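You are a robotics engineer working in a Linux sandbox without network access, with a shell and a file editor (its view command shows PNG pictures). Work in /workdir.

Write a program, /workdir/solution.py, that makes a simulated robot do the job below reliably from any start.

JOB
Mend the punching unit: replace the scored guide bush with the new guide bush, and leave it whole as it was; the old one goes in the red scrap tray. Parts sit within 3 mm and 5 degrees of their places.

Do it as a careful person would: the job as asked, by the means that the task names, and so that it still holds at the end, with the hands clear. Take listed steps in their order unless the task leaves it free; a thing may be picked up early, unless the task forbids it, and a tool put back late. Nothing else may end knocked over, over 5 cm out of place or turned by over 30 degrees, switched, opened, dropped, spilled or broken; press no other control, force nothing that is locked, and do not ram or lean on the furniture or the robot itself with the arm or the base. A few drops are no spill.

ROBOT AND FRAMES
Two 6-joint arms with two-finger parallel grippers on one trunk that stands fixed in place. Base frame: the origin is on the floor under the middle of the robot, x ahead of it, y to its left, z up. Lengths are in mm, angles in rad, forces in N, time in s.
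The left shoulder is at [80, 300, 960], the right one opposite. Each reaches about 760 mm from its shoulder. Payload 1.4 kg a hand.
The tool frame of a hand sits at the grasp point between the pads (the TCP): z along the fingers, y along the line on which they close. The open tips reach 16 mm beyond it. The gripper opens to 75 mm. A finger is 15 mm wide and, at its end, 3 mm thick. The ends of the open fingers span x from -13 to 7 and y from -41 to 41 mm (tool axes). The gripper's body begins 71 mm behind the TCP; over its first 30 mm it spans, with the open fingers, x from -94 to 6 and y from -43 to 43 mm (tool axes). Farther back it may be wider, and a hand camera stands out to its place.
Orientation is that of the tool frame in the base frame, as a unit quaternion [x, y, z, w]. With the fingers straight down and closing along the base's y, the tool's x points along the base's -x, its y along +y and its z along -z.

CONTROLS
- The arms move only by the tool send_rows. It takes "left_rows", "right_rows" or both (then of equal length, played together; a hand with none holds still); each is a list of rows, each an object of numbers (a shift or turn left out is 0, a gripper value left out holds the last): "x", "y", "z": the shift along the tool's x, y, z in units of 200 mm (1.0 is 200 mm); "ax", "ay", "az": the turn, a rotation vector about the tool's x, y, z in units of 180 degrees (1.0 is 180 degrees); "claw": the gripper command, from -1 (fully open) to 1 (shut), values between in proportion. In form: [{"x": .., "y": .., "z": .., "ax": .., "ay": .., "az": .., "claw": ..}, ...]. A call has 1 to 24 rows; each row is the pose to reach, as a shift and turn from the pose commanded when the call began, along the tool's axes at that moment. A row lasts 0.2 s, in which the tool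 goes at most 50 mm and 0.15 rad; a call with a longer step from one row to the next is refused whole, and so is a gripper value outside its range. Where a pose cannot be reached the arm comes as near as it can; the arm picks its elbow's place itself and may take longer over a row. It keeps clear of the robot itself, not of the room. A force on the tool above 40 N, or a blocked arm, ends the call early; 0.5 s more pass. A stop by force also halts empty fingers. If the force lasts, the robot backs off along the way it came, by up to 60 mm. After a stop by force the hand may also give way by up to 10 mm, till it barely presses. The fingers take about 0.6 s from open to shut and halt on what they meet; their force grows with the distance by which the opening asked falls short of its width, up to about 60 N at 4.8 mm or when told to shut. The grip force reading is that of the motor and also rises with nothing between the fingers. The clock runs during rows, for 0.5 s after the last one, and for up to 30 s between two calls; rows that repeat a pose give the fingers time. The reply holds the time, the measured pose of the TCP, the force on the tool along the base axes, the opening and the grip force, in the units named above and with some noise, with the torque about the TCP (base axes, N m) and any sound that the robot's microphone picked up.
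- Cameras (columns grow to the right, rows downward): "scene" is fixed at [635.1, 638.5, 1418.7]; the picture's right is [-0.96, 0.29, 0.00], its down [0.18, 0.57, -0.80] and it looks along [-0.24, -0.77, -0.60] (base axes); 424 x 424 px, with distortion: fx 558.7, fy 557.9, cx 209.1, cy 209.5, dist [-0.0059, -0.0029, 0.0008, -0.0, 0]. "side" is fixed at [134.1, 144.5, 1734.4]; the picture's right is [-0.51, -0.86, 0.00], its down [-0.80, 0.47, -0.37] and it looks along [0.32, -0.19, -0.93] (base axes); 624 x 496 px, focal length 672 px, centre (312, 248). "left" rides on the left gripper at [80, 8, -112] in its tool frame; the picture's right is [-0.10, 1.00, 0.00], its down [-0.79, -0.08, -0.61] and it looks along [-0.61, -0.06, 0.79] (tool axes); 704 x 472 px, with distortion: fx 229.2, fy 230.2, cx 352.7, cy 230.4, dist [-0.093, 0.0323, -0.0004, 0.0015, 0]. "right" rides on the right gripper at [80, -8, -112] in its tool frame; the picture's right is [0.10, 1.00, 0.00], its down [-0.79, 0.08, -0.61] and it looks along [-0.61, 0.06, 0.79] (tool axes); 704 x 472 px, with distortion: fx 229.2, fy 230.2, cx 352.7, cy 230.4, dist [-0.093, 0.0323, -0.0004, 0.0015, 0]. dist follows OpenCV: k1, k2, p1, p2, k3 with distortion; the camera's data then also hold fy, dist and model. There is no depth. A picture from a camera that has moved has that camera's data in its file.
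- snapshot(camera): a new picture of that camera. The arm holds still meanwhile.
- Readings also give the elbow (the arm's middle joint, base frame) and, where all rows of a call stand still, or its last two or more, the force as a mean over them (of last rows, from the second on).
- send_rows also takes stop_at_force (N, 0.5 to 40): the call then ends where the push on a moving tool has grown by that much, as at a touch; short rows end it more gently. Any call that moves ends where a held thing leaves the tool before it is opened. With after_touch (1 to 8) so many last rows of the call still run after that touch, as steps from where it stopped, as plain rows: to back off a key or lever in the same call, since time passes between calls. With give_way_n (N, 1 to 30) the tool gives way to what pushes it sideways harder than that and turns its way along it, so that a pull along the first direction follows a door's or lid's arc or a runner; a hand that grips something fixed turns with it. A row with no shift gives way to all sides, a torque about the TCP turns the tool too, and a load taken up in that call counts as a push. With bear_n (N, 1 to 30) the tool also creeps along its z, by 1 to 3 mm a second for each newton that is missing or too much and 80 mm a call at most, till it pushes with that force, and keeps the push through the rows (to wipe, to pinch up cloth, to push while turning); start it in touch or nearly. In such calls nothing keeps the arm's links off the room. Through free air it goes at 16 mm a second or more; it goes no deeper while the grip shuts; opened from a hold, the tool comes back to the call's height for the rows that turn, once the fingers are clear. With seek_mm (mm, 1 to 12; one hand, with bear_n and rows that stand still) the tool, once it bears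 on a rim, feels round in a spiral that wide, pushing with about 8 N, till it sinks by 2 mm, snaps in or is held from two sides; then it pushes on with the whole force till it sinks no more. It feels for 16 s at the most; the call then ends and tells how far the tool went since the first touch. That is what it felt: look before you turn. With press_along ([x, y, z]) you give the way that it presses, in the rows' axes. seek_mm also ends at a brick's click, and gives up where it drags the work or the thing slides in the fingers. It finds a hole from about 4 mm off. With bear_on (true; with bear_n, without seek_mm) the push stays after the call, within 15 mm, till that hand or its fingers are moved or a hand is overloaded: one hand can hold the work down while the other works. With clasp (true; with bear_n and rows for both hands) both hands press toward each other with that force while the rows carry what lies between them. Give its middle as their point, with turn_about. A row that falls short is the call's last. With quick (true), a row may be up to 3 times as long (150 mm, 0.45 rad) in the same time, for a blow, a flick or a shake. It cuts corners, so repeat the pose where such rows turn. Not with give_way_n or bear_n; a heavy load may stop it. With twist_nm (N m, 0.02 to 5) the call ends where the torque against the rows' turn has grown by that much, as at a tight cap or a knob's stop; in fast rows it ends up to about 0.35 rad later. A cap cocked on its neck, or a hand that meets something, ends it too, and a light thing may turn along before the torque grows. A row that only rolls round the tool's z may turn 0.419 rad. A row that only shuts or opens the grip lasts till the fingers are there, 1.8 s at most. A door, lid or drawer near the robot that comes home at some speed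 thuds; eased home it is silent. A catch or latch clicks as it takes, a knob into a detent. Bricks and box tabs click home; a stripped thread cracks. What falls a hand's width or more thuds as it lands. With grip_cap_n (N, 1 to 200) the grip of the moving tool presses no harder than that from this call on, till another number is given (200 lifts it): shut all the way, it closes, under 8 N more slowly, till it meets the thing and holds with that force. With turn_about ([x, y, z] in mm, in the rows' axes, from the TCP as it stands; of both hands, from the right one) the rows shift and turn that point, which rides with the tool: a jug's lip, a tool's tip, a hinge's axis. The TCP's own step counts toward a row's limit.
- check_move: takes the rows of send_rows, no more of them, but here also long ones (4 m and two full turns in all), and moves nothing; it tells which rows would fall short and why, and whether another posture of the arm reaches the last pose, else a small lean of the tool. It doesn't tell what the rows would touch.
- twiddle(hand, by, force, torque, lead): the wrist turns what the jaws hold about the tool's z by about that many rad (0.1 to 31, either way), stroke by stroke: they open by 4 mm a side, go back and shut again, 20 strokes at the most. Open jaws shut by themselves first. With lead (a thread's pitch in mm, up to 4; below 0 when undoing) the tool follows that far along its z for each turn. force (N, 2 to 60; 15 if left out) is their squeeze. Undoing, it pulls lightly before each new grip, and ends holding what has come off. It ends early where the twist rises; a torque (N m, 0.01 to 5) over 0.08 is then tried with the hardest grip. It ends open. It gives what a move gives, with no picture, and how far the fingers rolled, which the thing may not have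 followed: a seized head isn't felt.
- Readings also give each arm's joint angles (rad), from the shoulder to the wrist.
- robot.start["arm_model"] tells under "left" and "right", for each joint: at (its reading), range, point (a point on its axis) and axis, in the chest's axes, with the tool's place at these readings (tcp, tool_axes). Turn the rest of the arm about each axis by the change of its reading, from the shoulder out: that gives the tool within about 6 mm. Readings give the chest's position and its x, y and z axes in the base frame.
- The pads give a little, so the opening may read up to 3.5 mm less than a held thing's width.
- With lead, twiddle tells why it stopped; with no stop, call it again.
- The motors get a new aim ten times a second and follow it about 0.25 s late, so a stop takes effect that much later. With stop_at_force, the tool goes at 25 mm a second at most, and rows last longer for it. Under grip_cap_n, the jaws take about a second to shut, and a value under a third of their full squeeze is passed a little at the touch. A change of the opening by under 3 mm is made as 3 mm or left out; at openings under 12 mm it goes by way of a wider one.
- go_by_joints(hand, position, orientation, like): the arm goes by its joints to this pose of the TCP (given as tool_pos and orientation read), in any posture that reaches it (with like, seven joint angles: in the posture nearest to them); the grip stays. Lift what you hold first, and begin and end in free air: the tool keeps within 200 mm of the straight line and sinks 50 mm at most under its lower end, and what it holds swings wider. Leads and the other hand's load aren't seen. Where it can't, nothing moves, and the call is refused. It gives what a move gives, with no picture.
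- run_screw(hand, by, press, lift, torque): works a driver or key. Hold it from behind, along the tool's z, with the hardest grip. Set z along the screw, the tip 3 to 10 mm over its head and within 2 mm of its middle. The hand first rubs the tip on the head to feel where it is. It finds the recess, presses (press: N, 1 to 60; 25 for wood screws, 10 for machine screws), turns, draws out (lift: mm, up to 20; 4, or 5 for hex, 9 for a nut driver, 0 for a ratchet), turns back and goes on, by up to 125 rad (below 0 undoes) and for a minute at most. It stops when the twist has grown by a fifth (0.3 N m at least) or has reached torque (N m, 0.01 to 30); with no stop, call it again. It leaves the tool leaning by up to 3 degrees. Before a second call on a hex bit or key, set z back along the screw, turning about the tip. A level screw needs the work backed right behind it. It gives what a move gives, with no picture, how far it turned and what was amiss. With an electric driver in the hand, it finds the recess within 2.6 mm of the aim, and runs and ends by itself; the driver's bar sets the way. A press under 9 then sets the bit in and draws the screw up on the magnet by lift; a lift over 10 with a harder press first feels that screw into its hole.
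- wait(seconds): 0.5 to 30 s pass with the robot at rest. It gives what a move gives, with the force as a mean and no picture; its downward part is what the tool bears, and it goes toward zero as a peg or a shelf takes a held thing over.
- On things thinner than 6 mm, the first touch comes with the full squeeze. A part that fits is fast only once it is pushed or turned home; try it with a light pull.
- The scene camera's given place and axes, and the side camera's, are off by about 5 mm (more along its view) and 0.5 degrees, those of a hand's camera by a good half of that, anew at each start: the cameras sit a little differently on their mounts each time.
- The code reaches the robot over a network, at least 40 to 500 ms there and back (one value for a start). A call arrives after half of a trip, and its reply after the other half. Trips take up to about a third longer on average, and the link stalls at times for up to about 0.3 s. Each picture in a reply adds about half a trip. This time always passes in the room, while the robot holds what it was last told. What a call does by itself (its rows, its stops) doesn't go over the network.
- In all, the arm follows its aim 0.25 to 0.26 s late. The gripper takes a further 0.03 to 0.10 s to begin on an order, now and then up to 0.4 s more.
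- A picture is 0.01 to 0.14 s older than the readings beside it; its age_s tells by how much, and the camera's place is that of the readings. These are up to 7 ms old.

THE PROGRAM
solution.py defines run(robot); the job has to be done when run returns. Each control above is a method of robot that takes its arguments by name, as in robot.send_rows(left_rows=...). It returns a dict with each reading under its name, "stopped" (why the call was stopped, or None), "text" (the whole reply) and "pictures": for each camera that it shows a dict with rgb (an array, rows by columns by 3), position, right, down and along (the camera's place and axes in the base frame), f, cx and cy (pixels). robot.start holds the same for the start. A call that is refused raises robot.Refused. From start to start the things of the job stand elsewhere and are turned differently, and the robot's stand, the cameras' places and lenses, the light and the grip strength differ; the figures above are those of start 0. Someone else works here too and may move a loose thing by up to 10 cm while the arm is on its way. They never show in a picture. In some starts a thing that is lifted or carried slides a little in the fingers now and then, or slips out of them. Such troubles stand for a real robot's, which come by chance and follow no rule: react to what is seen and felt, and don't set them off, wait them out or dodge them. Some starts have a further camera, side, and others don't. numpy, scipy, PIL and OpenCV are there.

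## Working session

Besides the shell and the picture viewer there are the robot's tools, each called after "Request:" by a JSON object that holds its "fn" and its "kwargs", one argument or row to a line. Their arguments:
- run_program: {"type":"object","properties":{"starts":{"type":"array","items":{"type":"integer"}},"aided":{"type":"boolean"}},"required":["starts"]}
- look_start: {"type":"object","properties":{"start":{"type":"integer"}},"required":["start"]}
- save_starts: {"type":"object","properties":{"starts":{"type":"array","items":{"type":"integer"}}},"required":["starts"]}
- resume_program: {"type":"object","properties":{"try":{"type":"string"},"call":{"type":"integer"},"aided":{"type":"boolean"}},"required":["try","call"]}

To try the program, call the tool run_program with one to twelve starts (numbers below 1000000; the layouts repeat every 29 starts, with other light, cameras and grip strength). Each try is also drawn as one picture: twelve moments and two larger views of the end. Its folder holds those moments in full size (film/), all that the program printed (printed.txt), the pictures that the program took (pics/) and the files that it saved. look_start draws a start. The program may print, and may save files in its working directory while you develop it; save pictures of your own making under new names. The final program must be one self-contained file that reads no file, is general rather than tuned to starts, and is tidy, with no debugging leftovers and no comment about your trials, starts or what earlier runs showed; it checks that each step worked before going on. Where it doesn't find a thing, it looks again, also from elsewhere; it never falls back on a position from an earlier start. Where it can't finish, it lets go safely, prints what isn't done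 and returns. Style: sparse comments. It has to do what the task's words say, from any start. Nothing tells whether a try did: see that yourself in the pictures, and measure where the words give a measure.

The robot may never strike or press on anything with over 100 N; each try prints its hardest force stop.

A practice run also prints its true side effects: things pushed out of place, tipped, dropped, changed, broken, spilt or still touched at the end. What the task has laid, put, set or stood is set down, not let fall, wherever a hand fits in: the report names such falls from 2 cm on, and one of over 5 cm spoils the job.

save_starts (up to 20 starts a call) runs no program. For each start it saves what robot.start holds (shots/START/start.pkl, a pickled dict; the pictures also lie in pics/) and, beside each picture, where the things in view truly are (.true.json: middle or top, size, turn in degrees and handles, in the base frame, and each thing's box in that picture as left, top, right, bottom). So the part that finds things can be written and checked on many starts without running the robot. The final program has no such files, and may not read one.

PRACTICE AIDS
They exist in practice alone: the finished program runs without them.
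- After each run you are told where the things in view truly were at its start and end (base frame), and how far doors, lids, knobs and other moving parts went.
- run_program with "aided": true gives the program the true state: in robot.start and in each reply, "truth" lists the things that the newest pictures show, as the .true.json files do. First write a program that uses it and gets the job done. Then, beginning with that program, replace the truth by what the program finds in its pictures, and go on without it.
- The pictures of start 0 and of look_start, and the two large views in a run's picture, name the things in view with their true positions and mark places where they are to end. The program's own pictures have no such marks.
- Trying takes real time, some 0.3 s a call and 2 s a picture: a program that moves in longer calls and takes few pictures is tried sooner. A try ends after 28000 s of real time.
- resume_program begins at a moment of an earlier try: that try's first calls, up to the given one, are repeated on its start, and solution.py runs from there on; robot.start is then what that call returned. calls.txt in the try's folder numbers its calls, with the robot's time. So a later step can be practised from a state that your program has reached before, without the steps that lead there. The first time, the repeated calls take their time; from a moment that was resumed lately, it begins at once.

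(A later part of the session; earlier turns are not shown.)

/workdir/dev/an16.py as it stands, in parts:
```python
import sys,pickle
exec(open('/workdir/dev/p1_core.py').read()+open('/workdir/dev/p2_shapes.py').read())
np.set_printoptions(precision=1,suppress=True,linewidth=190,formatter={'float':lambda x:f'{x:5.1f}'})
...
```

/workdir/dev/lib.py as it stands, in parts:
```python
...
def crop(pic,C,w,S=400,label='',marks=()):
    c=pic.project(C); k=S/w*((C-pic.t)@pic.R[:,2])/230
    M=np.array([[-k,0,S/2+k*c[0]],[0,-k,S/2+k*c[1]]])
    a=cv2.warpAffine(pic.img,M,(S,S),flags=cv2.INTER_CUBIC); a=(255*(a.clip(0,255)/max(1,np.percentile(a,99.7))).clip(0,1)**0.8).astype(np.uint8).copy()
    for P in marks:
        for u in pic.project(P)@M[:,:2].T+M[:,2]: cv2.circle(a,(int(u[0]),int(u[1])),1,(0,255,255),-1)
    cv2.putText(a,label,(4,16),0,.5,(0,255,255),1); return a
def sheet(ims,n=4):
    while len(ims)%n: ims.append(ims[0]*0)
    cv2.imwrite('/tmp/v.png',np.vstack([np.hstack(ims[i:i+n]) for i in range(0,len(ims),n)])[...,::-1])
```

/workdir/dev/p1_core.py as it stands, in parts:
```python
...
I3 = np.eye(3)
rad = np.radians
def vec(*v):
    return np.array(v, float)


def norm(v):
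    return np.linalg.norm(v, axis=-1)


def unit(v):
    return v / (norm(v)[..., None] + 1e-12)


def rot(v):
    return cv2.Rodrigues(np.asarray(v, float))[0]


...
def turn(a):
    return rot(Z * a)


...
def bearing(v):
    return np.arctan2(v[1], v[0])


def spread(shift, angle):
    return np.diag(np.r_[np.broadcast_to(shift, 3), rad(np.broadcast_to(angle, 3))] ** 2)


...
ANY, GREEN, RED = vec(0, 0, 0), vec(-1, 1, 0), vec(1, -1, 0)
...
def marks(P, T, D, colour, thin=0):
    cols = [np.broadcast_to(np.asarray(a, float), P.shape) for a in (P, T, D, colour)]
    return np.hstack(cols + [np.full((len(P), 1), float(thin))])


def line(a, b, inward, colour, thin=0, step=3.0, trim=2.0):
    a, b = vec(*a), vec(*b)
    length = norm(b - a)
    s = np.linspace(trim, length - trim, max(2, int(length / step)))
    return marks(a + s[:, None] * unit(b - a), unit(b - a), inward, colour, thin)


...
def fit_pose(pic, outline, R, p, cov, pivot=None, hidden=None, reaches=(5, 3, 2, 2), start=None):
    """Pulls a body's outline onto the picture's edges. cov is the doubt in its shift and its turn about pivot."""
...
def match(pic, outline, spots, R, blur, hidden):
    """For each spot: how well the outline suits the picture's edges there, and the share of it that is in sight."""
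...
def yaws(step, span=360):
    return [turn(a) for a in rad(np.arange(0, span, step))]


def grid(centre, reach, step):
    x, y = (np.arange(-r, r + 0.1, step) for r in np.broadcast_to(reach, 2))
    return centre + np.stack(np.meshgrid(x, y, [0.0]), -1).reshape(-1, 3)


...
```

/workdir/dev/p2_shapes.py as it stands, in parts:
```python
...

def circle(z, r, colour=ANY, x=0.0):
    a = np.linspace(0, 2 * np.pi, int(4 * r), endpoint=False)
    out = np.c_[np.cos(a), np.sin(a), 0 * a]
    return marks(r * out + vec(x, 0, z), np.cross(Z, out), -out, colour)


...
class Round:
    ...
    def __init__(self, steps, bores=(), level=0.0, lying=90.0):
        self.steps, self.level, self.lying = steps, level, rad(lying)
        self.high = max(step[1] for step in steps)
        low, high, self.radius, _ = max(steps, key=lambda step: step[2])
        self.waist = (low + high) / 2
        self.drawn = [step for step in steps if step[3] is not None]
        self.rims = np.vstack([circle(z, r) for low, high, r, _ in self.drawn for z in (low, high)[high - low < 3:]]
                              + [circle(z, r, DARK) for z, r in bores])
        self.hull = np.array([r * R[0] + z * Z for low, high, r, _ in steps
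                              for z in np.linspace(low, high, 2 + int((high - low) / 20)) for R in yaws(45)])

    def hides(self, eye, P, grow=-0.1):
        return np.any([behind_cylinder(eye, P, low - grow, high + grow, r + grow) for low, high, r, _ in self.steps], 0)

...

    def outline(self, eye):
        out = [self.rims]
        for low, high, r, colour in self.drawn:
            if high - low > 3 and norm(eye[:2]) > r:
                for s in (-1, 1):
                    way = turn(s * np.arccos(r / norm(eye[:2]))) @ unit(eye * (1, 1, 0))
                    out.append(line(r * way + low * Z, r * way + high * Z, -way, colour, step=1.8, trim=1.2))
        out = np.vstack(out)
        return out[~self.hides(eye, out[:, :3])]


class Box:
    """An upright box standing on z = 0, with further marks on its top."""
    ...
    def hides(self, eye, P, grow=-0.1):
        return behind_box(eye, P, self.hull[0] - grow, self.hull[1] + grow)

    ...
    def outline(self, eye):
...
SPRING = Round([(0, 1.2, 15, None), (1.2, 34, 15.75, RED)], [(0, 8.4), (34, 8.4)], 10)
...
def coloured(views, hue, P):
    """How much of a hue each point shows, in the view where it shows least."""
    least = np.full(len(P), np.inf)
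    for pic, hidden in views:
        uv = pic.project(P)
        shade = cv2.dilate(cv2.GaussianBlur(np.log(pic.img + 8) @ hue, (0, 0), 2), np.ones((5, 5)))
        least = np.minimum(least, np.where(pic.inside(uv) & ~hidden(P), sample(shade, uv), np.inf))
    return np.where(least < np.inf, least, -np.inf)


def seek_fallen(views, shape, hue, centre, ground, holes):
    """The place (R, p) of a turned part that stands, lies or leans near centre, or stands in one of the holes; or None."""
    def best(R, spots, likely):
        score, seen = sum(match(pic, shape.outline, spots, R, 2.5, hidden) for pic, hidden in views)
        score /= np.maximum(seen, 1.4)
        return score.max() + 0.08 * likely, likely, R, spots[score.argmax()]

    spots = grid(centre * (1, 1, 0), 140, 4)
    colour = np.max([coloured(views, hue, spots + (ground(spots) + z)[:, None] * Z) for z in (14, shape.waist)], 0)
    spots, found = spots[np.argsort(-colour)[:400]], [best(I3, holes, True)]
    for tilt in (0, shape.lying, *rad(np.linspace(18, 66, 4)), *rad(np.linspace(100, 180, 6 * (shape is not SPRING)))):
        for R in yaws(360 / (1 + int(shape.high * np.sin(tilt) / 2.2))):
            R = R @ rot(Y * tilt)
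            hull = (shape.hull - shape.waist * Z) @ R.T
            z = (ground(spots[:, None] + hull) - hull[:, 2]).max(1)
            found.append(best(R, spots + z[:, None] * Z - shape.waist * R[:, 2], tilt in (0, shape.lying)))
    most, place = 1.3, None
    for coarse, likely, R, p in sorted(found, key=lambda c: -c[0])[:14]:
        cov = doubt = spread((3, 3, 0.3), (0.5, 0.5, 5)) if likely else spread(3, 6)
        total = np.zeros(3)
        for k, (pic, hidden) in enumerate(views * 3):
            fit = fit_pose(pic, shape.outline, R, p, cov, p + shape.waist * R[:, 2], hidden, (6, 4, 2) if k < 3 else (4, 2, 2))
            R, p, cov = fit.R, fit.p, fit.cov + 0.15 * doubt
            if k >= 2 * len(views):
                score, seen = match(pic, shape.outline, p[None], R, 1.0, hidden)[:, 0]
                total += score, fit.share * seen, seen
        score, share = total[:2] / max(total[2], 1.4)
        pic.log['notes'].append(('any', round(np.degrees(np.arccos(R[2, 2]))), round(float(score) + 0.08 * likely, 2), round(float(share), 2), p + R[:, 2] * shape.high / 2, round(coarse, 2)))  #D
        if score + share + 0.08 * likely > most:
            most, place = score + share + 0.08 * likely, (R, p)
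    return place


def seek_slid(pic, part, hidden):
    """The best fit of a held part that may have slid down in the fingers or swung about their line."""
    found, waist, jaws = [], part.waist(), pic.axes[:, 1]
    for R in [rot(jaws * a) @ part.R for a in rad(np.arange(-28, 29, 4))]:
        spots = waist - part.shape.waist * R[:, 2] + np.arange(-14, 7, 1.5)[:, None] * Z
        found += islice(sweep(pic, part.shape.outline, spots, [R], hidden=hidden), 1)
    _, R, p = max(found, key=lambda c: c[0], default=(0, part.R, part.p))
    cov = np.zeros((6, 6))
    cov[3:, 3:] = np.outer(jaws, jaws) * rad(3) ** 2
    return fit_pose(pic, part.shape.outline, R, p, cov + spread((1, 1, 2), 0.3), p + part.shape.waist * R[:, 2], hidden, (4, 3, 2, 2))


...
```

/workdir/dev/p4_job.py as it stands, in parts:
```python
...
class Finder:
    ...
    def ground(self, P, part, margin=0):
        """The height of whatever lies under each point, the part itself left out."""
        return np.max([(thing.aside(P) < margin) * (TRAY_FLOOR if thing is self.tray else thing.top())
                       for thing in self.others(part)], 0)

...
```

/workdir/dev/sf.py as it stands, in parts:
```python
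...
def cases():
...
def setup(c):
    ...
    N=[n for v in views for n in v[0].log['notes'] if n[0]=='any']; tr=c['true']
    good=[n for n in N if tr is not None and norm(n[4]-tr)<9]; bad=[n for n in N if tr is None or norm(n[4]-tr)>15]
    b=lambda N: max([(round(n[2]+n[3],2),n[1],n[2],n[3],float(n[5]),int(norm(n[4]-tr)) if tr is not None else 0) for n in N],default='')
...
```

```bash
cd /workdir; cat > dev/sfd.py <<'EOF'
import sys; A=sys.argv[1]; __name__='x'
exec(open('/workdir/dev/sf.py').read())
C=cases(); ims=[]
for i in map(int,A.split(',')):
    c=C[i]; F,part,views,target=setup(c); shape=part.whole; tr=c['true']; ground=lambda P:F.ground(P,part,-2)
    spots = grid(target * (1, 1, 0), 140, 4)
    colour = np.max([coloured(views, part.hue, spots + (ground(spots) + z)[:, None] * Z) for z in (14, shape.waist)], 0)
    spots=spots[np.argsort(-colour)[:400]]
    per=[]
    for pic,hid in views:
        best=[]
        for R in yaws(5):
            R=R@rot(Y*shape.lying); g=grid(tr-27.5*R[:,2],8,1.); s,seen=match(pic,shape.outline,g,R,1.,hid); best.append((s.max(),R,g[s.argmax()],seen[s.argmax()]))
        s,R,p,seen=max(best,key=lambda b:b[0]); per.append(R)
        print(i,round(s,2),round(seen,2),round(np.degrees(bearing(R[:,2]))),p+27.5*R[:,2]-tr,'spot dist',norm(spots[:,:2]-(p+shape.waist*R[:,2])[:2]).min().round(1))
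        e=shape.outline((pic.t-p)@R)[::3,:3]@R.T+p
        ims.append(crop(pic,tr,100,300,str(i),[e]))
sheet(ims,6)
EOF
python3 dev/sfd.py 27,29,51,37
```

```text
27 0.54 1.0 10 [-1.  1.  0.] spot dist 1.9
27 0.39 1.0 -115 [-4.  2.  0.] spot dist 2.6
27 0.39 1.0 95 [-8.  3.  0.] spot dist 0.8
29 0.55 1.0 85 [6. 8. 0.] spot dist 1.1
29 0.43 1.0 -115 [-1.  1.  0.] spot dist 0.7
29 0.36 1.0 115 [ 8. -4.  0.] spot dist 1.7
51 0.83 1.0 -160 [2. 4. 0.] spot dist 1.7
51 0.47 1.0 -160 [0. 1. 0.] spot dist 2.4
51 0.67 1.0 -160 [-3. -4.  0.] spot dist 2.0
37 0.46 1.0 55 [-1. -1.  0.] spot dist 1.9
37 0.71 1.0 55 [ 2. -8.  0.] spot dist 1.3
37 0.45 1.0 55 [ 1. -2.  0.] spot dist 2.3
```

View /tmp/v.png

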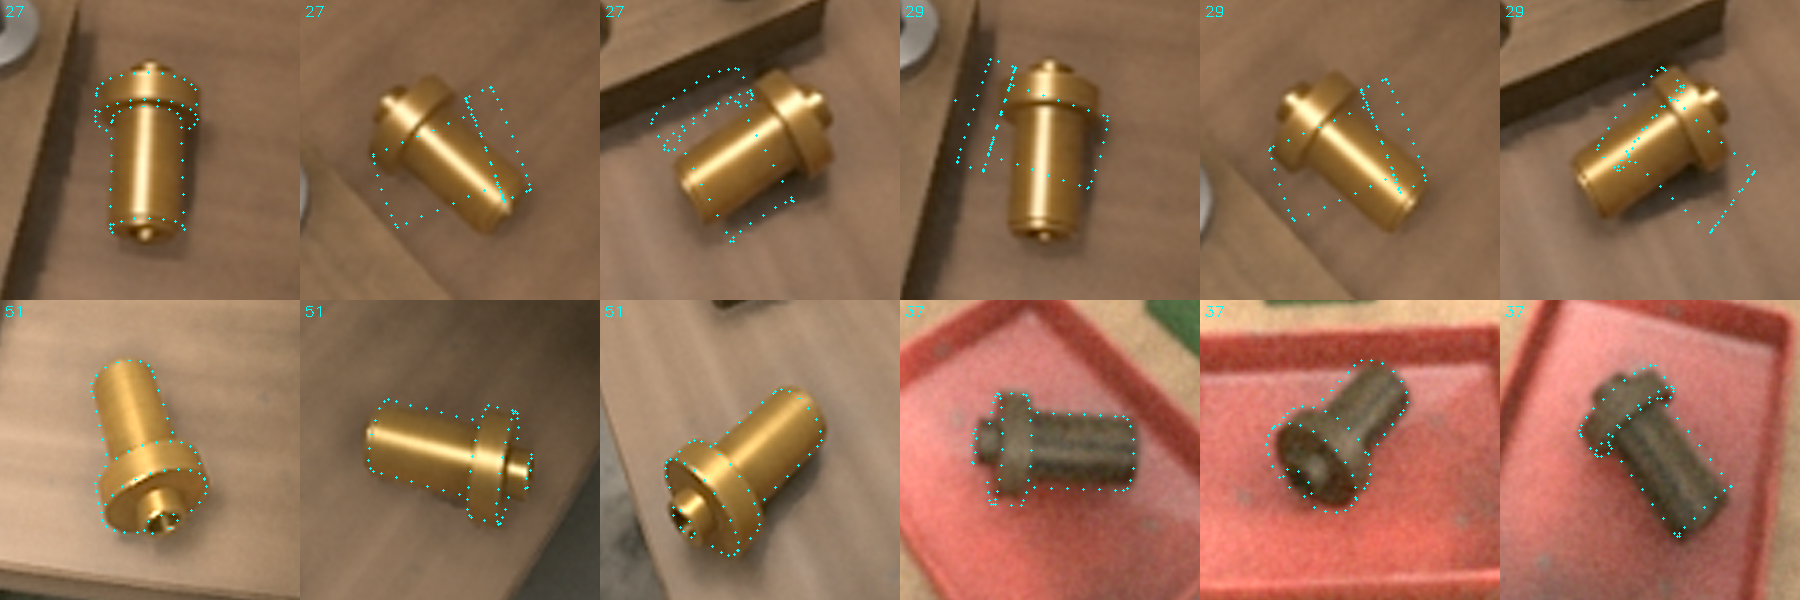

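```bash
cd /workdir; python3 - <<'EOF'
s=open('dev/p2_shapes.py').read()
s=s.replace('''    def outline(self, eye):
        out = [self.rims]
        for low, high, r, colour in self.drawn:
            if high - low > 3 and norm(eye[:2]) > r:
                for s in (-1, 1):
                    way = turn(s * np.arccos(r / norm(eye[:2]))) @ unit(eye * (1, 1, 0))
                    out.append(line(r * way + low * Z, r * way + high * Z, -way, colour, step=1.8, trim=1.2))
        out = np.vstack(out)
        return out[~self.hides(eye, out[:, :3])]
''','''    def outline(self, eye):
        out = np.vstack([self.rims, *flanks(eye, self.drawn)])
        return out[~self.hides(eye, out[:, :3])]

    def silhouette(self, eye, hue):
        steps = [(low, high, r, hue * (r > 6)) for low, high, r, _ in self.steps]
        rims = [circle(z, r, colour, inward=inward) for low, high, r, colour in steps for z, inward in ((low, Z), (high, -Z))]
        out = np.vstack([rim[::3] for rim in rims] + list(flanks(eye, steps)))
        P = out[:, :3]
        out = out[~self.hides(eye, P, -0.3) & ~self.hides(2 * P - eye, P, -0.3)]
        return out[norm(np.cross(out[:, 3:6], unit(eye))) > 0.5]
''')
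s=s.replace('''def circle(z, r, colour=ANY, x=0.0):
    a = np.linspace(0, 2 * np.pi, int(4 * r), endpoint=False)
    out = np.c_[np.cos(a), np.sin(a), 0 * a]
    return marks(r * out + vec(x, 0, z), np.cross(Z, out), -out, colour)
''','''def circle(z, r, colour=ANY, x=0.0, inward=0.0):
    a = np.linspace(0, 2 * np.pi, int(4 * r), endpoint=False)
    out = np.c_[np.cos(a), np.sin(a), 0 * a]
    return marks(r * out + vec(x, 0, z), out[:, [1, 0, 2]] * (-1, 1, 0), inward - out, colour)


def flanks(eye, steps):
    for (low, high, r, colour), s in product(steps, (-1, 1)):
        if high - low > 3 and norm(eye[:2]) > r:
            way = turn(s * np.arccos(r / norm(eye[:2]))) @ unit(eye * (1, 1, 0))
            yield line(r * way + low * Z, r * way + high * Z, -way, colour, step=1.8, trim=1.2)
''')
a=s.index('def seek_fallen'); b=s.index('def seek_slid')
t=s[a:b].replace('shape.outline','outline').replace('''    def best(''','''    def outline(eye):
        return shape.silhouette(eye, hue)

    def best(''')
s=s[:a]+t+s[b:]
open('dev/p2_shapes.py','w').write(s)
EOF
export OMP_NUM_THREADS=1 OPENBLAS_NUM_THREADS=1
(python3 dev/sf.py 1,2,5,11,25,27,29,36,37,41 > /tmp/a.txt 2>&1 &) ; time python3 dev/sf.py 43,45,50,51,53,56,62,65,66,14 >/tmp/b.txt 2>&1; sleep 20; cat /tmp/a.txt /tmp/b.txt
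```

```text
1 8_2 43 sco 3 [-114   84   15] 101 80 good (1.87, 79, 0.98, 0.89, 0.85, 1) bad (1.17,) FOUND
2 8_2 54 sco 3 [-12 220  19] 24 81 good (1.99, 79, 1.03, 0.96, 0.93, 1) bad (0.93,) FOUND
5 8_27 24 spr 3 [18 43 97] 13 90 good (1.86, 90, 1.05, 0.81, 1.06, 0) bad  FOUND
11 8_9 85 spr 3 [-8 43 97] 39 90 good (1.94, 90, 1.05, 0.89, 0.97, 1) bad  FOUND
25 9_12 35 sco 3 [-63 156  15] 43 81 good  bad (0.9,) -
27 9_12 59 new 3 [ -10 -154   16] 20 81 good (1.26, 79, 0.92, 0.34, 0.77, 1) bad  -
29 9_12 65 new 3 [ -10 -154   16] 8 81 good (1.35, 80, 0.92, 0.43, 0.96, 3) bad  FOUND
36 9_18 66 sco 3 [-69 121  16] 49 81 good (1.87, 80, 0.94, 0.93, 0.9, 1) bad (1.37,) FOUND
37 9_18 77 sco 3 [ -9 215  20] 17 81 good (1.83, 81, 0.97, 0.86, 0.92, 1) bad (1.04,) FOUND
41 9_18 98 new 3 [-13  10  95] 18 70 good (1.53, 68, 0.88, 0.65, 0.66, 0) bad  FOUND
14 9_1 36 sco 3 [-238 -198 -724] 272 81 good  bad (1.1,) -
43 9_18 116 new 3 [ 11 -42  27] 38 146 good (0.94, 81, 0.51, 0.43, 0.64, 7) bad (0.48,) -
45 9_18 124 new 3 [ 11 -42  27] 71 146 good (1.52, 148, 0.79, 0.73, 0.83, 1) bad (0.93,) FOUND
50 9_20 45 sco 3 [-15  62 109] 11 0 good (1.73, 0, 0.84, 0.89, 0.92, 1) bad (0.89,) FOUND
51 9_20 61 new 3 [ -97 -188   16] 39 81 good (1.1, 80, 0.77, 0.33, 0.85, 2) bad (0.91,) -
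53 9_20 67 new 3 [ -97 -188   16] 77 81 good (1.57, 80, 0.94, 0.63, 0.85, 2) bad  FOUND
56 9_20 87 new 3 [-67  46  16] 73 81 good (1.53, 79, 0.9, 0.63, 0.76, 4) bad  FOUND
62 9_27 58 sco 3 [-98 162  16] 84 81 good (1.87, 80, 0.93, 0.94, 0.68, 1) bad (1.01,) FOUND
65 9_6 37 sco 3 [ 51 108  16] 88 81 good (1.06, 80, 0.57, 0.49, 0.77, 6) bad (1.54,) FOUND
66 9_6 47 new 3 [-75 -92  57] 68 147 good (1.05, 148, 0.35, 0.7, 0.81, 2) bad  -
real	8m19.942s
user	8m14.183s
sys	0m0.318s
```

```bash
cd /workdir; python3 - <<'EOF'
s=open('dev/p2_shapes.py').read()
s=s.replace('''        self.hull = np.array([r * R[0]''','''        self.hoops = np.vstack([circle(z, r, 1.0 * (r > 6), inward=inward)[::3] for low, high, r, _ in steps for z, inward in ((low, Z), (high, -Z))])
        self.hull = np.array([r * R[0]''')
s=s.replace('''        steps = [(low, high, r, hue * (r > 6)) for low, high, r, _ in self.steps]
        rims = [circle(z, r, colour, inward=inward) for low, high, r, colour in steps for z, inward in ((low, Z), (high, -Z))]
        out = np.vstack([rim[::3] for rim in rims] + list(flanks(eye, steps)))
        P = out[:, :3]
        out = out[~self.hides(eye, P, -0.3) & ~self.hides(2 * P - eye, P, -0.3)]
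        return out[norm(np.cross(out[:, 3:6], unit(eye))) > 0.5]
''','''        out = np.vstack([self.hoops, *flanks(eye, [(low, high, r, 1.0 * (r > 6)) for low, high, r, _ in self.steps])])
        out[:, 9:12] *= hue
        P = out[:, :3]
        return out[~self.hides(eye, P, -0.3) & ~self.hides(2 * P - eye, P, -0.3) & (np.abs(out[:, 3:6] @ unit(eye)) < 0.87)]
''')
s=s.replace('''        shade = cv2.dilate(cv2.GaussianBlur(np.log(pic.img + 8) @ hue, (0, 0), 2), np.ones((5, 5)))
''','''        shade = cv2.GaussianBlur(np.log(pic.img + 8) @ hue, (0, 0), 2)
        shade = cv2.dilate(shade - cv2.blur(shade, (71, 71)), np.ones((5, 5)))
''')
s=s.replace('"""How much of a hue each point shows, in the view where it shows least."""','"""How much each point stands out by a hue, in the view where it does so least."""')
s=s.replace('''for tilt in (0, shape.lying, *rad(np.linspace(18, 66, 4)), *rad(np.linspace(100, 180, 6 * (shape is not SPRING)))):
        for R in yaws(360 / (1 + int(shape.high * np.sin(tilt) / 2.2))):''','''for tilt in (0, shape.lying, *rad((22, 42, 62)), *rad(np.linspace(102, 180, 5 * (shape is not SPRING)))):
        for R in yaws(360 / (1 + int(shape.high * np.sin(tilt) / 3))):''')
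s=s.replace("fit = fit_pose(pic, outline, R, p, cov, p + shape.waist * R[:, 2], hidden, (6, 4, 2) if k < 3 else (4, 2, 2))","fit = fit_pose(pic, shape.outline, R, p, cov, p + shape.waist * R[:, 2], hidden, (6, 4, 2) if k < 3 else (4, 2, 2))")
s=s.replace("match(pic, outline, p[None], R, 1.0, hidden)","match(pic, outline, p[None], R, 1.5, hidden)").replace("[:14]:","[:10]:")
open('dev/p2_shapes.py','w').write(s)
EOF
export OMP_NUM_THREADS=1 OPENBLAS_NUM_THREADS=1
(python3 dev/sf.py 1,2,5,11,25,27,29,36,37,41 > /tmp/a.txt 2>&1 &) ; time python3 dev/sf.py 43,45,50,51,53,56,62,65,66,14 >/tmp/b.txt 2>&1; sleep 20; cat /tmp/a.txt /tmp/b.txt
```

```text
1 8_2 43 sco 3 [-114   84   15] 101 80 good (1.82, 80, 1.01, 0.81, 0.8, 1) bad (1.13,) FOUND
2 8_2 54 sco 3 [-12 220  19] 24 81 good (1.75, 81, 1.02, 0.73, 1.0, 2) bad (0.92,) FOUND
5 8_27 24 spr 3 [18 43 97] 13 90 good (1.72, 90, 1.05, 0.67, 1.05, 0) bad  FOUND
11 8_9 85 spr 3 [-8 43 97] 39 90 good (1.78, 89, 1.06, 0.72, 0.9, 1) bad  FOUND
25 9_12 35 sco 3 [-63 156  15] 43 81 good  bad (0.94,) -
27 9_12 59 new 3 [ -10 -154   16] 20 81 good (1.63, 80, 1.01, 0.62, 0.94, 2) bad (0.9,) FOUND
29 9_12 65 new 3 [ -10 -154   16] 8 81 good (1.66, 80, 1.0, 0.66, 0.85, 2) bad  FOUND
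36 9_18 66 sco 3 [-69 121  16] 49 81 good (1.83, 81, 1.0, 0.83, 0.69, 1) bad (1.21,) FOUND
37 9_18 77 sco 3 [ -9 215  20] 17 81 good (1.46, 64, 0.87, 0.59, 0.84, 6) bad (1.07,) FOUND
41 9_18 98 new 3 [-13  10  95] 18 70 good (1.65, 70, 0.92, 0.73, 0.7, 0) bad (0.83,) FOUND
14 9_1 36 sco 3 [-238 -198 -724] 272 81 good  bad (0.92,) -
43 9_18 116 new 3 [ 11 -42  27] 38 146 good (0.99, 147, 0.53, 0.46, 0.68, 1) bad  -
45 9_18 124 new 3 [ 11 -42  27] 71 146 good (1.56, 147, 0.9, 0.66, 0.72, 1) bad  FOUND
50 9_20 45 sco 3 [-15  62 109] 11 0 good (1.74, 0, 0.86, 0.88, 0.92, 1) bad (1.1,) FOUND
51 9_20 61 new 3 [ -97 -188   16] 39 81 good (1.35, 88, 0.8, 0.55, 0.66, 6) bad  FOUND
53 9_20 67 new 3 [ -97 -188   16] 77 81 good (1.75, 81, 1.0, 0.75, 0.9, 2) bad  FOUND
56 9_20 87 new 3 [-67  46  16] 73 81 good (1.75, 81, 1.02, 0.73, 0.96, 1) bad  FOUND
62 9_27 58 sco 3 [-98 162  16] 84 81 good (1.74, 80, 0.92, 0.82, 0.72, 2) bad (1.02,) FOUND
65 9_6 37 sco 3 [ 51 108  16] 88 81 good (1.15, 110, 0.71, 0.44, 0.75, 7) bad (0.91,) FOUND
66 9_6 47 new 3 [-75 -92  57] 68 147 good (1.21, 148, 0.49, 0.72, 0.75, 3) bad (0.82,) -
real	3m52.575s
user	3m50.124s
sys	0m0.434s
```

```bash
cd /workdir; cat > dev/sfd.py <<'EOF'
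import sys; A=sys.argv[1]; __name__='x'
exec(open('/workdir/dev/sf.py').read())
C=cases(); ims=[]
for i in map(int,A.split(',')):
    c=C[i]; F,part,views,target=setup(c); shape=part.whole; tr=c['true']; ground=lambda P:F.ground(P,part,-2)
    spots = grid(target * (1, 1, 0), 140, 4)
    colour = np.max([coloured(views, part.hue, spots + (ground(spots) + z)[:, None] * Z) for z in (14, shape.waist)], 0)
    spots=spots[np.argsort(-colour)[:400]]
    for pic,hid in views:
        ims.append(crop(pic,tr,260,400,str(i),[spots+(ground(spots)+14)[:,None]*Z]))
sheet(ims,3)
EOF
python3 dev/sfd.py 25,66,65
```

```text
(no output)
```

View /tmp/v.png

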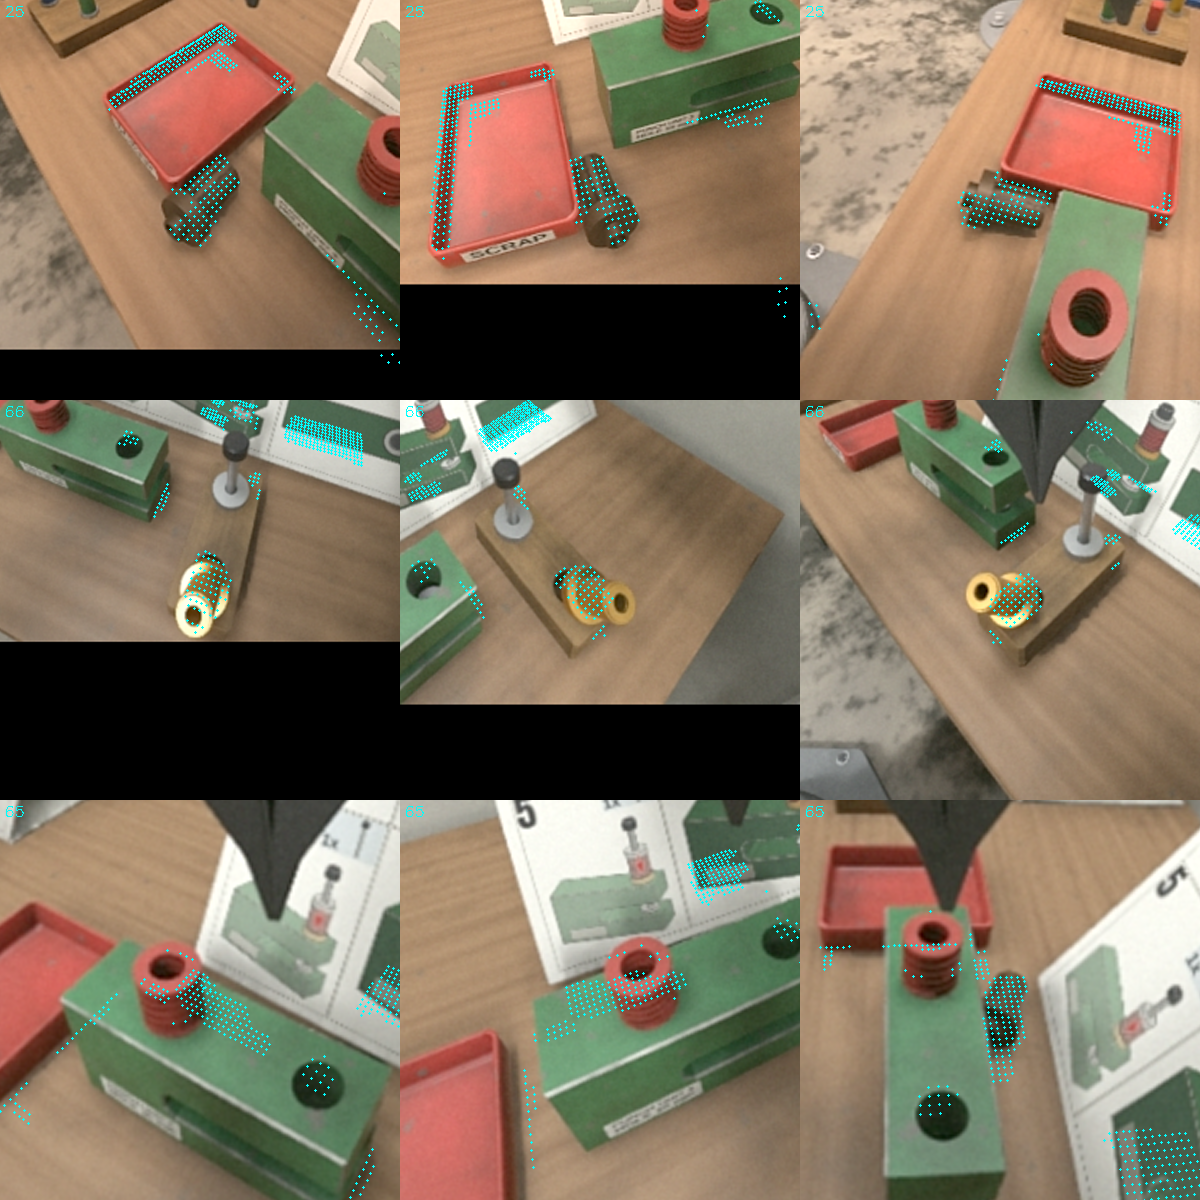

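```bash
cd /workdir; python3 - <<'EOF'
s=open('dev/p2_shapes.py').read()
a=s.index('def seek_fallen'); b=s.index('def seek_slid')
s=s[:a]+'''def seek_fallen(views, shape, hue, centre, ground, holes):
    """The place (R, p) of a turned part that stands, lies or leans near centre, or stands in one of the holes; or None."""
    def outline(eye):
        return shape.silhouette(eye, hue)

    def scored(R, spots, likely):
        score, seen = sum(match(pic, outline, spots, R, 2.5, hidden) for pic, hidden in views)
        return [(s, likely, R, p) for s, p in zip(score / np.maximum(seen, 1.4) + 0.1 * likely, spots) if s > 0.35]

    spots = grid(centre * (1, 1, 0), 140, 4)
    colour = np.max([coloured(views, hue, spots + (ground(spots) + z)[:, None] * Z) for z in (14, shape.waist)], 0)
    spots, found = spots[np.argsort(-colour)[:400]], scored(I3, holes, True)
    for tilt in (0, shape.lying, *rad((22, 42, 62)), *rad(np.linspace(102, 180, 5 * (shape is not SPRING)))):
        for R in yaws(360 / (1 + int(shape.high * np.sin(tilt) / 3))):
            R = R @ rot(Y * tilt)
            hull = (shape.hull - shape.waist * Z) @ R.T
            z = (ground(spots[:, None] + hull) - hull[:, 2]).max(1)
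            found += scored(R, spots + z[:, None] * Z - shape.waist * R[:, 2], tilt in (0, shape.lying))
    most, place, tried = 1.35, None, np.zeros((0, 3))
    for coarse, likely, R, p in sorted(found, key=lambda c: -c[0]):
        if len(tried) > 20 or (norm(tried - p) < 5).any() or (norm(tried - p) < 50).sum() > 5:
            continue
        cov = doubt = spread((3, 3, 0.3), (0.5, 0.5, 5)) if likely else spread(3, 6)
        total, tried = np.zeros(3), np.vstack([tried, p])
        for k, (pic, hidden) in enumerate(views * 3):
            fit = fit_pose(pic, shape.outline, R, p, cov, p + shape.waist * R[:, 2], hidden, (6, 4, 2) if k < 3 else (4, 2, 2))
            R, p, cov = fit.R, fit.p, fit.cov + 0.15 * doubt
            if k >= 2 * len(views):
                score, seen = match(pic, outline, p[None], R, 1.5, hidden)[:, 0]
                total += score, fit.share * seen, seen
        merit = total[:2].sum() / max(total[2], 1.4) + 0.1 * likely
        pic.log['notes'].append(('any', round(np.degrees(np.arccos(R[2, 2]))), round(float(total[0] / max(total[2], 1.4)) + 0.1 * likely, 2), round(float(total[1] / max(total[2], 1.4)), 2), p + R[:, 2] * shape.high / 2, round(coarse, 2)))  #D
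        if merit > most:
            most, place = merit, (R, p)
    return place


'''+s[b:]
open('dev/p2_shapes.py','w').write(s)
s=open('dev/sf.py').read()
s=s.replace("norm(n[4]-tr)>15","norm(n[4]-tr)>=9")
open('dev/sf.py','w').write(s)
EOF
export OMP_NUM_THREADS=1 OPENBLAS_NUM_THREADS=1
(python3 dev/sf.py 1,2,5,7,12,25,27,32,36,37,41 > /tmp/a.txt 2>&1 &) ; time python3 dev/sf.py 43,45,50,51,60,56,62,65,66,14,20 >/tmp/b.txt 2>&1; sleep 30; cat /tmp/a.txt /tmp/b.txt
```

```text
1 8_2 43 sco 3 [-114   84   15] 101 80 good (1.84, 80, 1.03, 0.81, 0.82, 1) bad (1.13,) FOUND
2 8_2 54 sco 3 [-12 220  19] 24 81 good (1.77, 81, 1.04, 0.73, 1.02, 2) bad (1.2,) FOUND
5 8_27 24 spr 3 [18 43 97] 13 90 good (1.74, 90, 1.07, 0.67, 1.07, 0) bad (1.4,) FOUND
7 8_9 36 sco 3 [-60 188  31] 31 43 good (1.63, 43, 0.73, 0.9, 0.75, 2) bad (0.99,) FOUND
12 8_9 95 spr 3 [  5 127  99] 5 0 good (1.3, 1, 0.66, 0.64, 0.72, 0) bad (0.87,) -
25 9_12 35 sco 3 [-63 156  15] 43 81 good (1.42, 82, 0.62, 0.8, 0.71, 4) bad (0.96,) FOUND
27 9_12 59 new 3 [ -10 -154   16] 20 81 good (1.65, 80, 1.03, 0.62, 0.96, 2) bad (1.07,) FOUND
32 9_18 26 spr 3 [  0   0 109] 2 0 good (2.01, 1, 1.07, 0.94, 1.07, 0) bad (0.86,) FOUND
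36 9_18 66 sco 3 [-69 121  16] 49 81 good (1.86, 81, 1.03, 0.83, 0.69, 1) bad (1.21,) FOUND
37 9_18 77 sco 3 [ -9 215  20] 17 81 good (1.62, 81, 0.88, 0.74, 0.74, 3) bad (1.05,) FOUND
41 9_18 98 new 3 [-13  10  95] 18 70 good (1.65, 70, 0.92, 0.73, 0.7, 0) bad (0.88,) FOUND
14 9_1 36 sco 3 [-238 -198 -724] 272 81 good  bad (0.94,) -
20 9_1 61 new 3 [-140 -312 -724] 363 81 good  bad (0.94,) -
43 9_18 116 new 3 [ 11 -42  27] 38 146 good (0.99, 147, 0.53, 0.46, 0.68, 1) bad (1.04,) -
45 9_18 124 new 3 [ 11 -42  27] 71 146 good (1.56, 147, 0.9, 0.66, 0.72, 1) bad (1.17,) FOUND
50 9_20 45 sco 3 [-15  62 109] 11 0 good (1.78, 0, 0.89, 0.89, 0.78, 1) bad (1.17,) FOUND
51 9_20 61 new 3 [ -97 -188   16] 39 81 good (1.25, 80, 0.86, 0.39, 0.91, 4) bad (0.83,) -
56 9_20 87 new 3 [-67  46  16] 73 81 good (1.77, 81, 1.04, 0.73, 0.98, 1) bad (0.98,) FOUND
60 9_27 26 spr 3 [ -2   8 113] 25 20 good (1.43, 1, 0.9, 0.53, 1.01, 3) bad (1.01,) FOUND
62 9_27 58 sco 3 [-98 162  16] 84 81 good (1.74, 80, 0.92, 0.82, 0.72, 2) bad (1.12,) FOUND
65 9_6 37 sco 3 [ 51 108  16] 88 81 good (1.15, 110, 0.71, 0.44, 0.75, 7) bad (1.36,) FOUND
66 9_6 47 new 3 [-75 -92  57] 68 147 good (1.13, 145, 0.51, 0.62, 0.63, 5) bad (0.99,) -
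real	4m36.713s
user	4m33.713s
sys	0m0.359s
```

```bash
cd /workdir; python3 - <<'EOF'
s=open('dev/p2_shapes.py').read()
s=s.replace('''    most, place, tried = 1.35, None, np.zeros((0, 3))
    for coarse, likely, R, p in sorted(found, key=lambda c: -c[0]):
        if len(tried) > 20 or (norm(tried - p) < 5).any() or (norm(tried - p) < 50).sum() > 5:
            continue
        cov = doubt = spread((3, 3, 0.3), (0.5, 0.5, 5)) if likely else spread(3, 6)
        total, tried = np.zeros(3), np.vstack([tried, p])
''','''    most, place, tried = 1.24, None, []
    for coarse, likely, R, p in sorted(found, key=lambda c: -c[0])[:2000]:
        rivals = [A is R for kind, A, a in tried if kind == likely and norm(a - p) < 50]
        if len(tried) > 24 or len(rivals) > 3 or sum(rivals) > 1:
            continue
        tried.append((likely, R, p))
        cov = doubt = spread((3, 3, 0.3), (0.5, 0.5, 5)) if likely else spread(3, 6)
        total = np.zeros(3)
''')
open('dev/p2_shapes.py','w').write(s)
EOF
export OMP_NUM_THREADS=1 OPENBLAS_NUM_THREADS=1
(python3 dev/sf.py 0,3,5,7,12,25,28,33,35,37,41,42 > /tmp/a.txt 2>&1 &) ; time python3 dev/sf.py 45,49,51,60,61,63,65,66,15,21,38,52 >/tmp/b.txt 2>&1; sleep 40; cat /tmp/a.txt /tmp/b.txt
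```

```text
0 8_2 22 spr 3 [  1   0 109] 30 0 good (2.0, 1, 1.09, 0.91, 1.08, 1) bad (1.04,) FOUND
3 8_2 61 new 2 [ -57 -182   27] 16 0 good (1.87, 1, 1.05, 0.82, 1.06, 1) bad (1.51,) FOUND
5 8_27 24 spr 3 [18 43 97] 13 90 good (1.78, 89, 1.08, 0.7, 1.06, 0) bad (0.84,) FOUND
7 8_9 36 sco 3 [-60 188  31] 31 43 good (1.63, 43, 0.73, 0.9, 0.75, 2) bad (0.99,) FOUND
12 8_9 95 spr 3 [  5 127  99] 5 0 good (1.3, 1, 0.67, 0.63, 0.73, 0) bad (1.0,) FOUND
25 9_12 35 sco 3 [-63 156  15] 43 81 good (1.42, 82, 0.62, 0.8, 0.71, 4) bad (1.02,) FOUND
28 9_12 62 new 3 [ -10 -154   16] 204 81 good  bad (0.91,) -
33 9_18 35 spr 3 [  0   0 109] 26 0 good (1.96, 1, 1.08, 0.88, 1.08, 0) bad (1.1,) FOUND
35 9_18 58 sco 3 [-15  69 143] 23 0 good (1.73, 0, 0.89, 0.84, 0.93, 1) bad (1.14,) FOUND
37 9_18 77 sco 3 [ -9 215  20] 17 81 good (1.61, 81, 0.89, 0.72, 0.74, 2) bad (1.07,) FOUND
41 9_18 98 new 3 [-13  10  95] 18 70 good (1.65, 70, 0.92, 0.73, 0.7, 0) bad (0.88,) FOUND
42 9_18 108 new 3 [ -5 120 109] 0 0 good (1.85, 1, 1.01, 0.84, 1.02, 2) bad (1.0,) FOUND
15 9_1 40 sco 3 [-238 -198 -724] 224 81 good  bad (1.03,) -
21 9_1 64 new 3 [-140 -312 -724] 160 81 good  bad (0.63,) -
38 9_18 80 sco 3 [ -9 215  20] 165 81 good  bad (1.22,) -
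45 9_18 124 new 3 [ 11 -42  27] 71 146 good (1.55, 147, 0.89, 0.66, 0.81, 1) bad (1.06,) FOUND
49 9_20 36 sco 3 [ -7  48 109] 31 0 good (1.51, 1, 0.76, 0.75, 0.84, 2) bad (0.98,) FOUND
51 9_20 61 new 3 [ -97 -188   16] 39 81 good (1.26, 80, 0.88, 0.38, 0.91, 4) bad (1.06,) FOUND
52 9_20 64 new 3 [ -97 -188   16] 242 81 good  bad (0.96,) -
60 9_27 26 spr 3 [ -2   8 113] 25 20 good (1.87, 20, 0.98, 0.89, 0.91, 1) bad (1.02,) FOUND
61 9_27 36 spr 3 [-3 55 99] 2 0 good (2.01, 1, 1.08, 0.93, 1.07, 0) bad (1.05,) FOUND
63 9_27 77 spr 3 [ 5 66 99] 18 0 good (2.02, 1, 1.08, 0.94, 1.08, 0) bad (1.23,) FOUND
65 9_6 37 sco 3 [ 51 108  16] 88 81 good (1.18, 110, 0.73, 0.45, 0.73, 7) bad (1.35,) FOUND
66 9_6 47 new 3 [-75 -92  57] 68 147 good (1.21, 148, 0.49, 0.72, 0.75, 3) bad (0.99,) -
real	4m23.409s
user	4m19.257s
sys	0m0.511s
```

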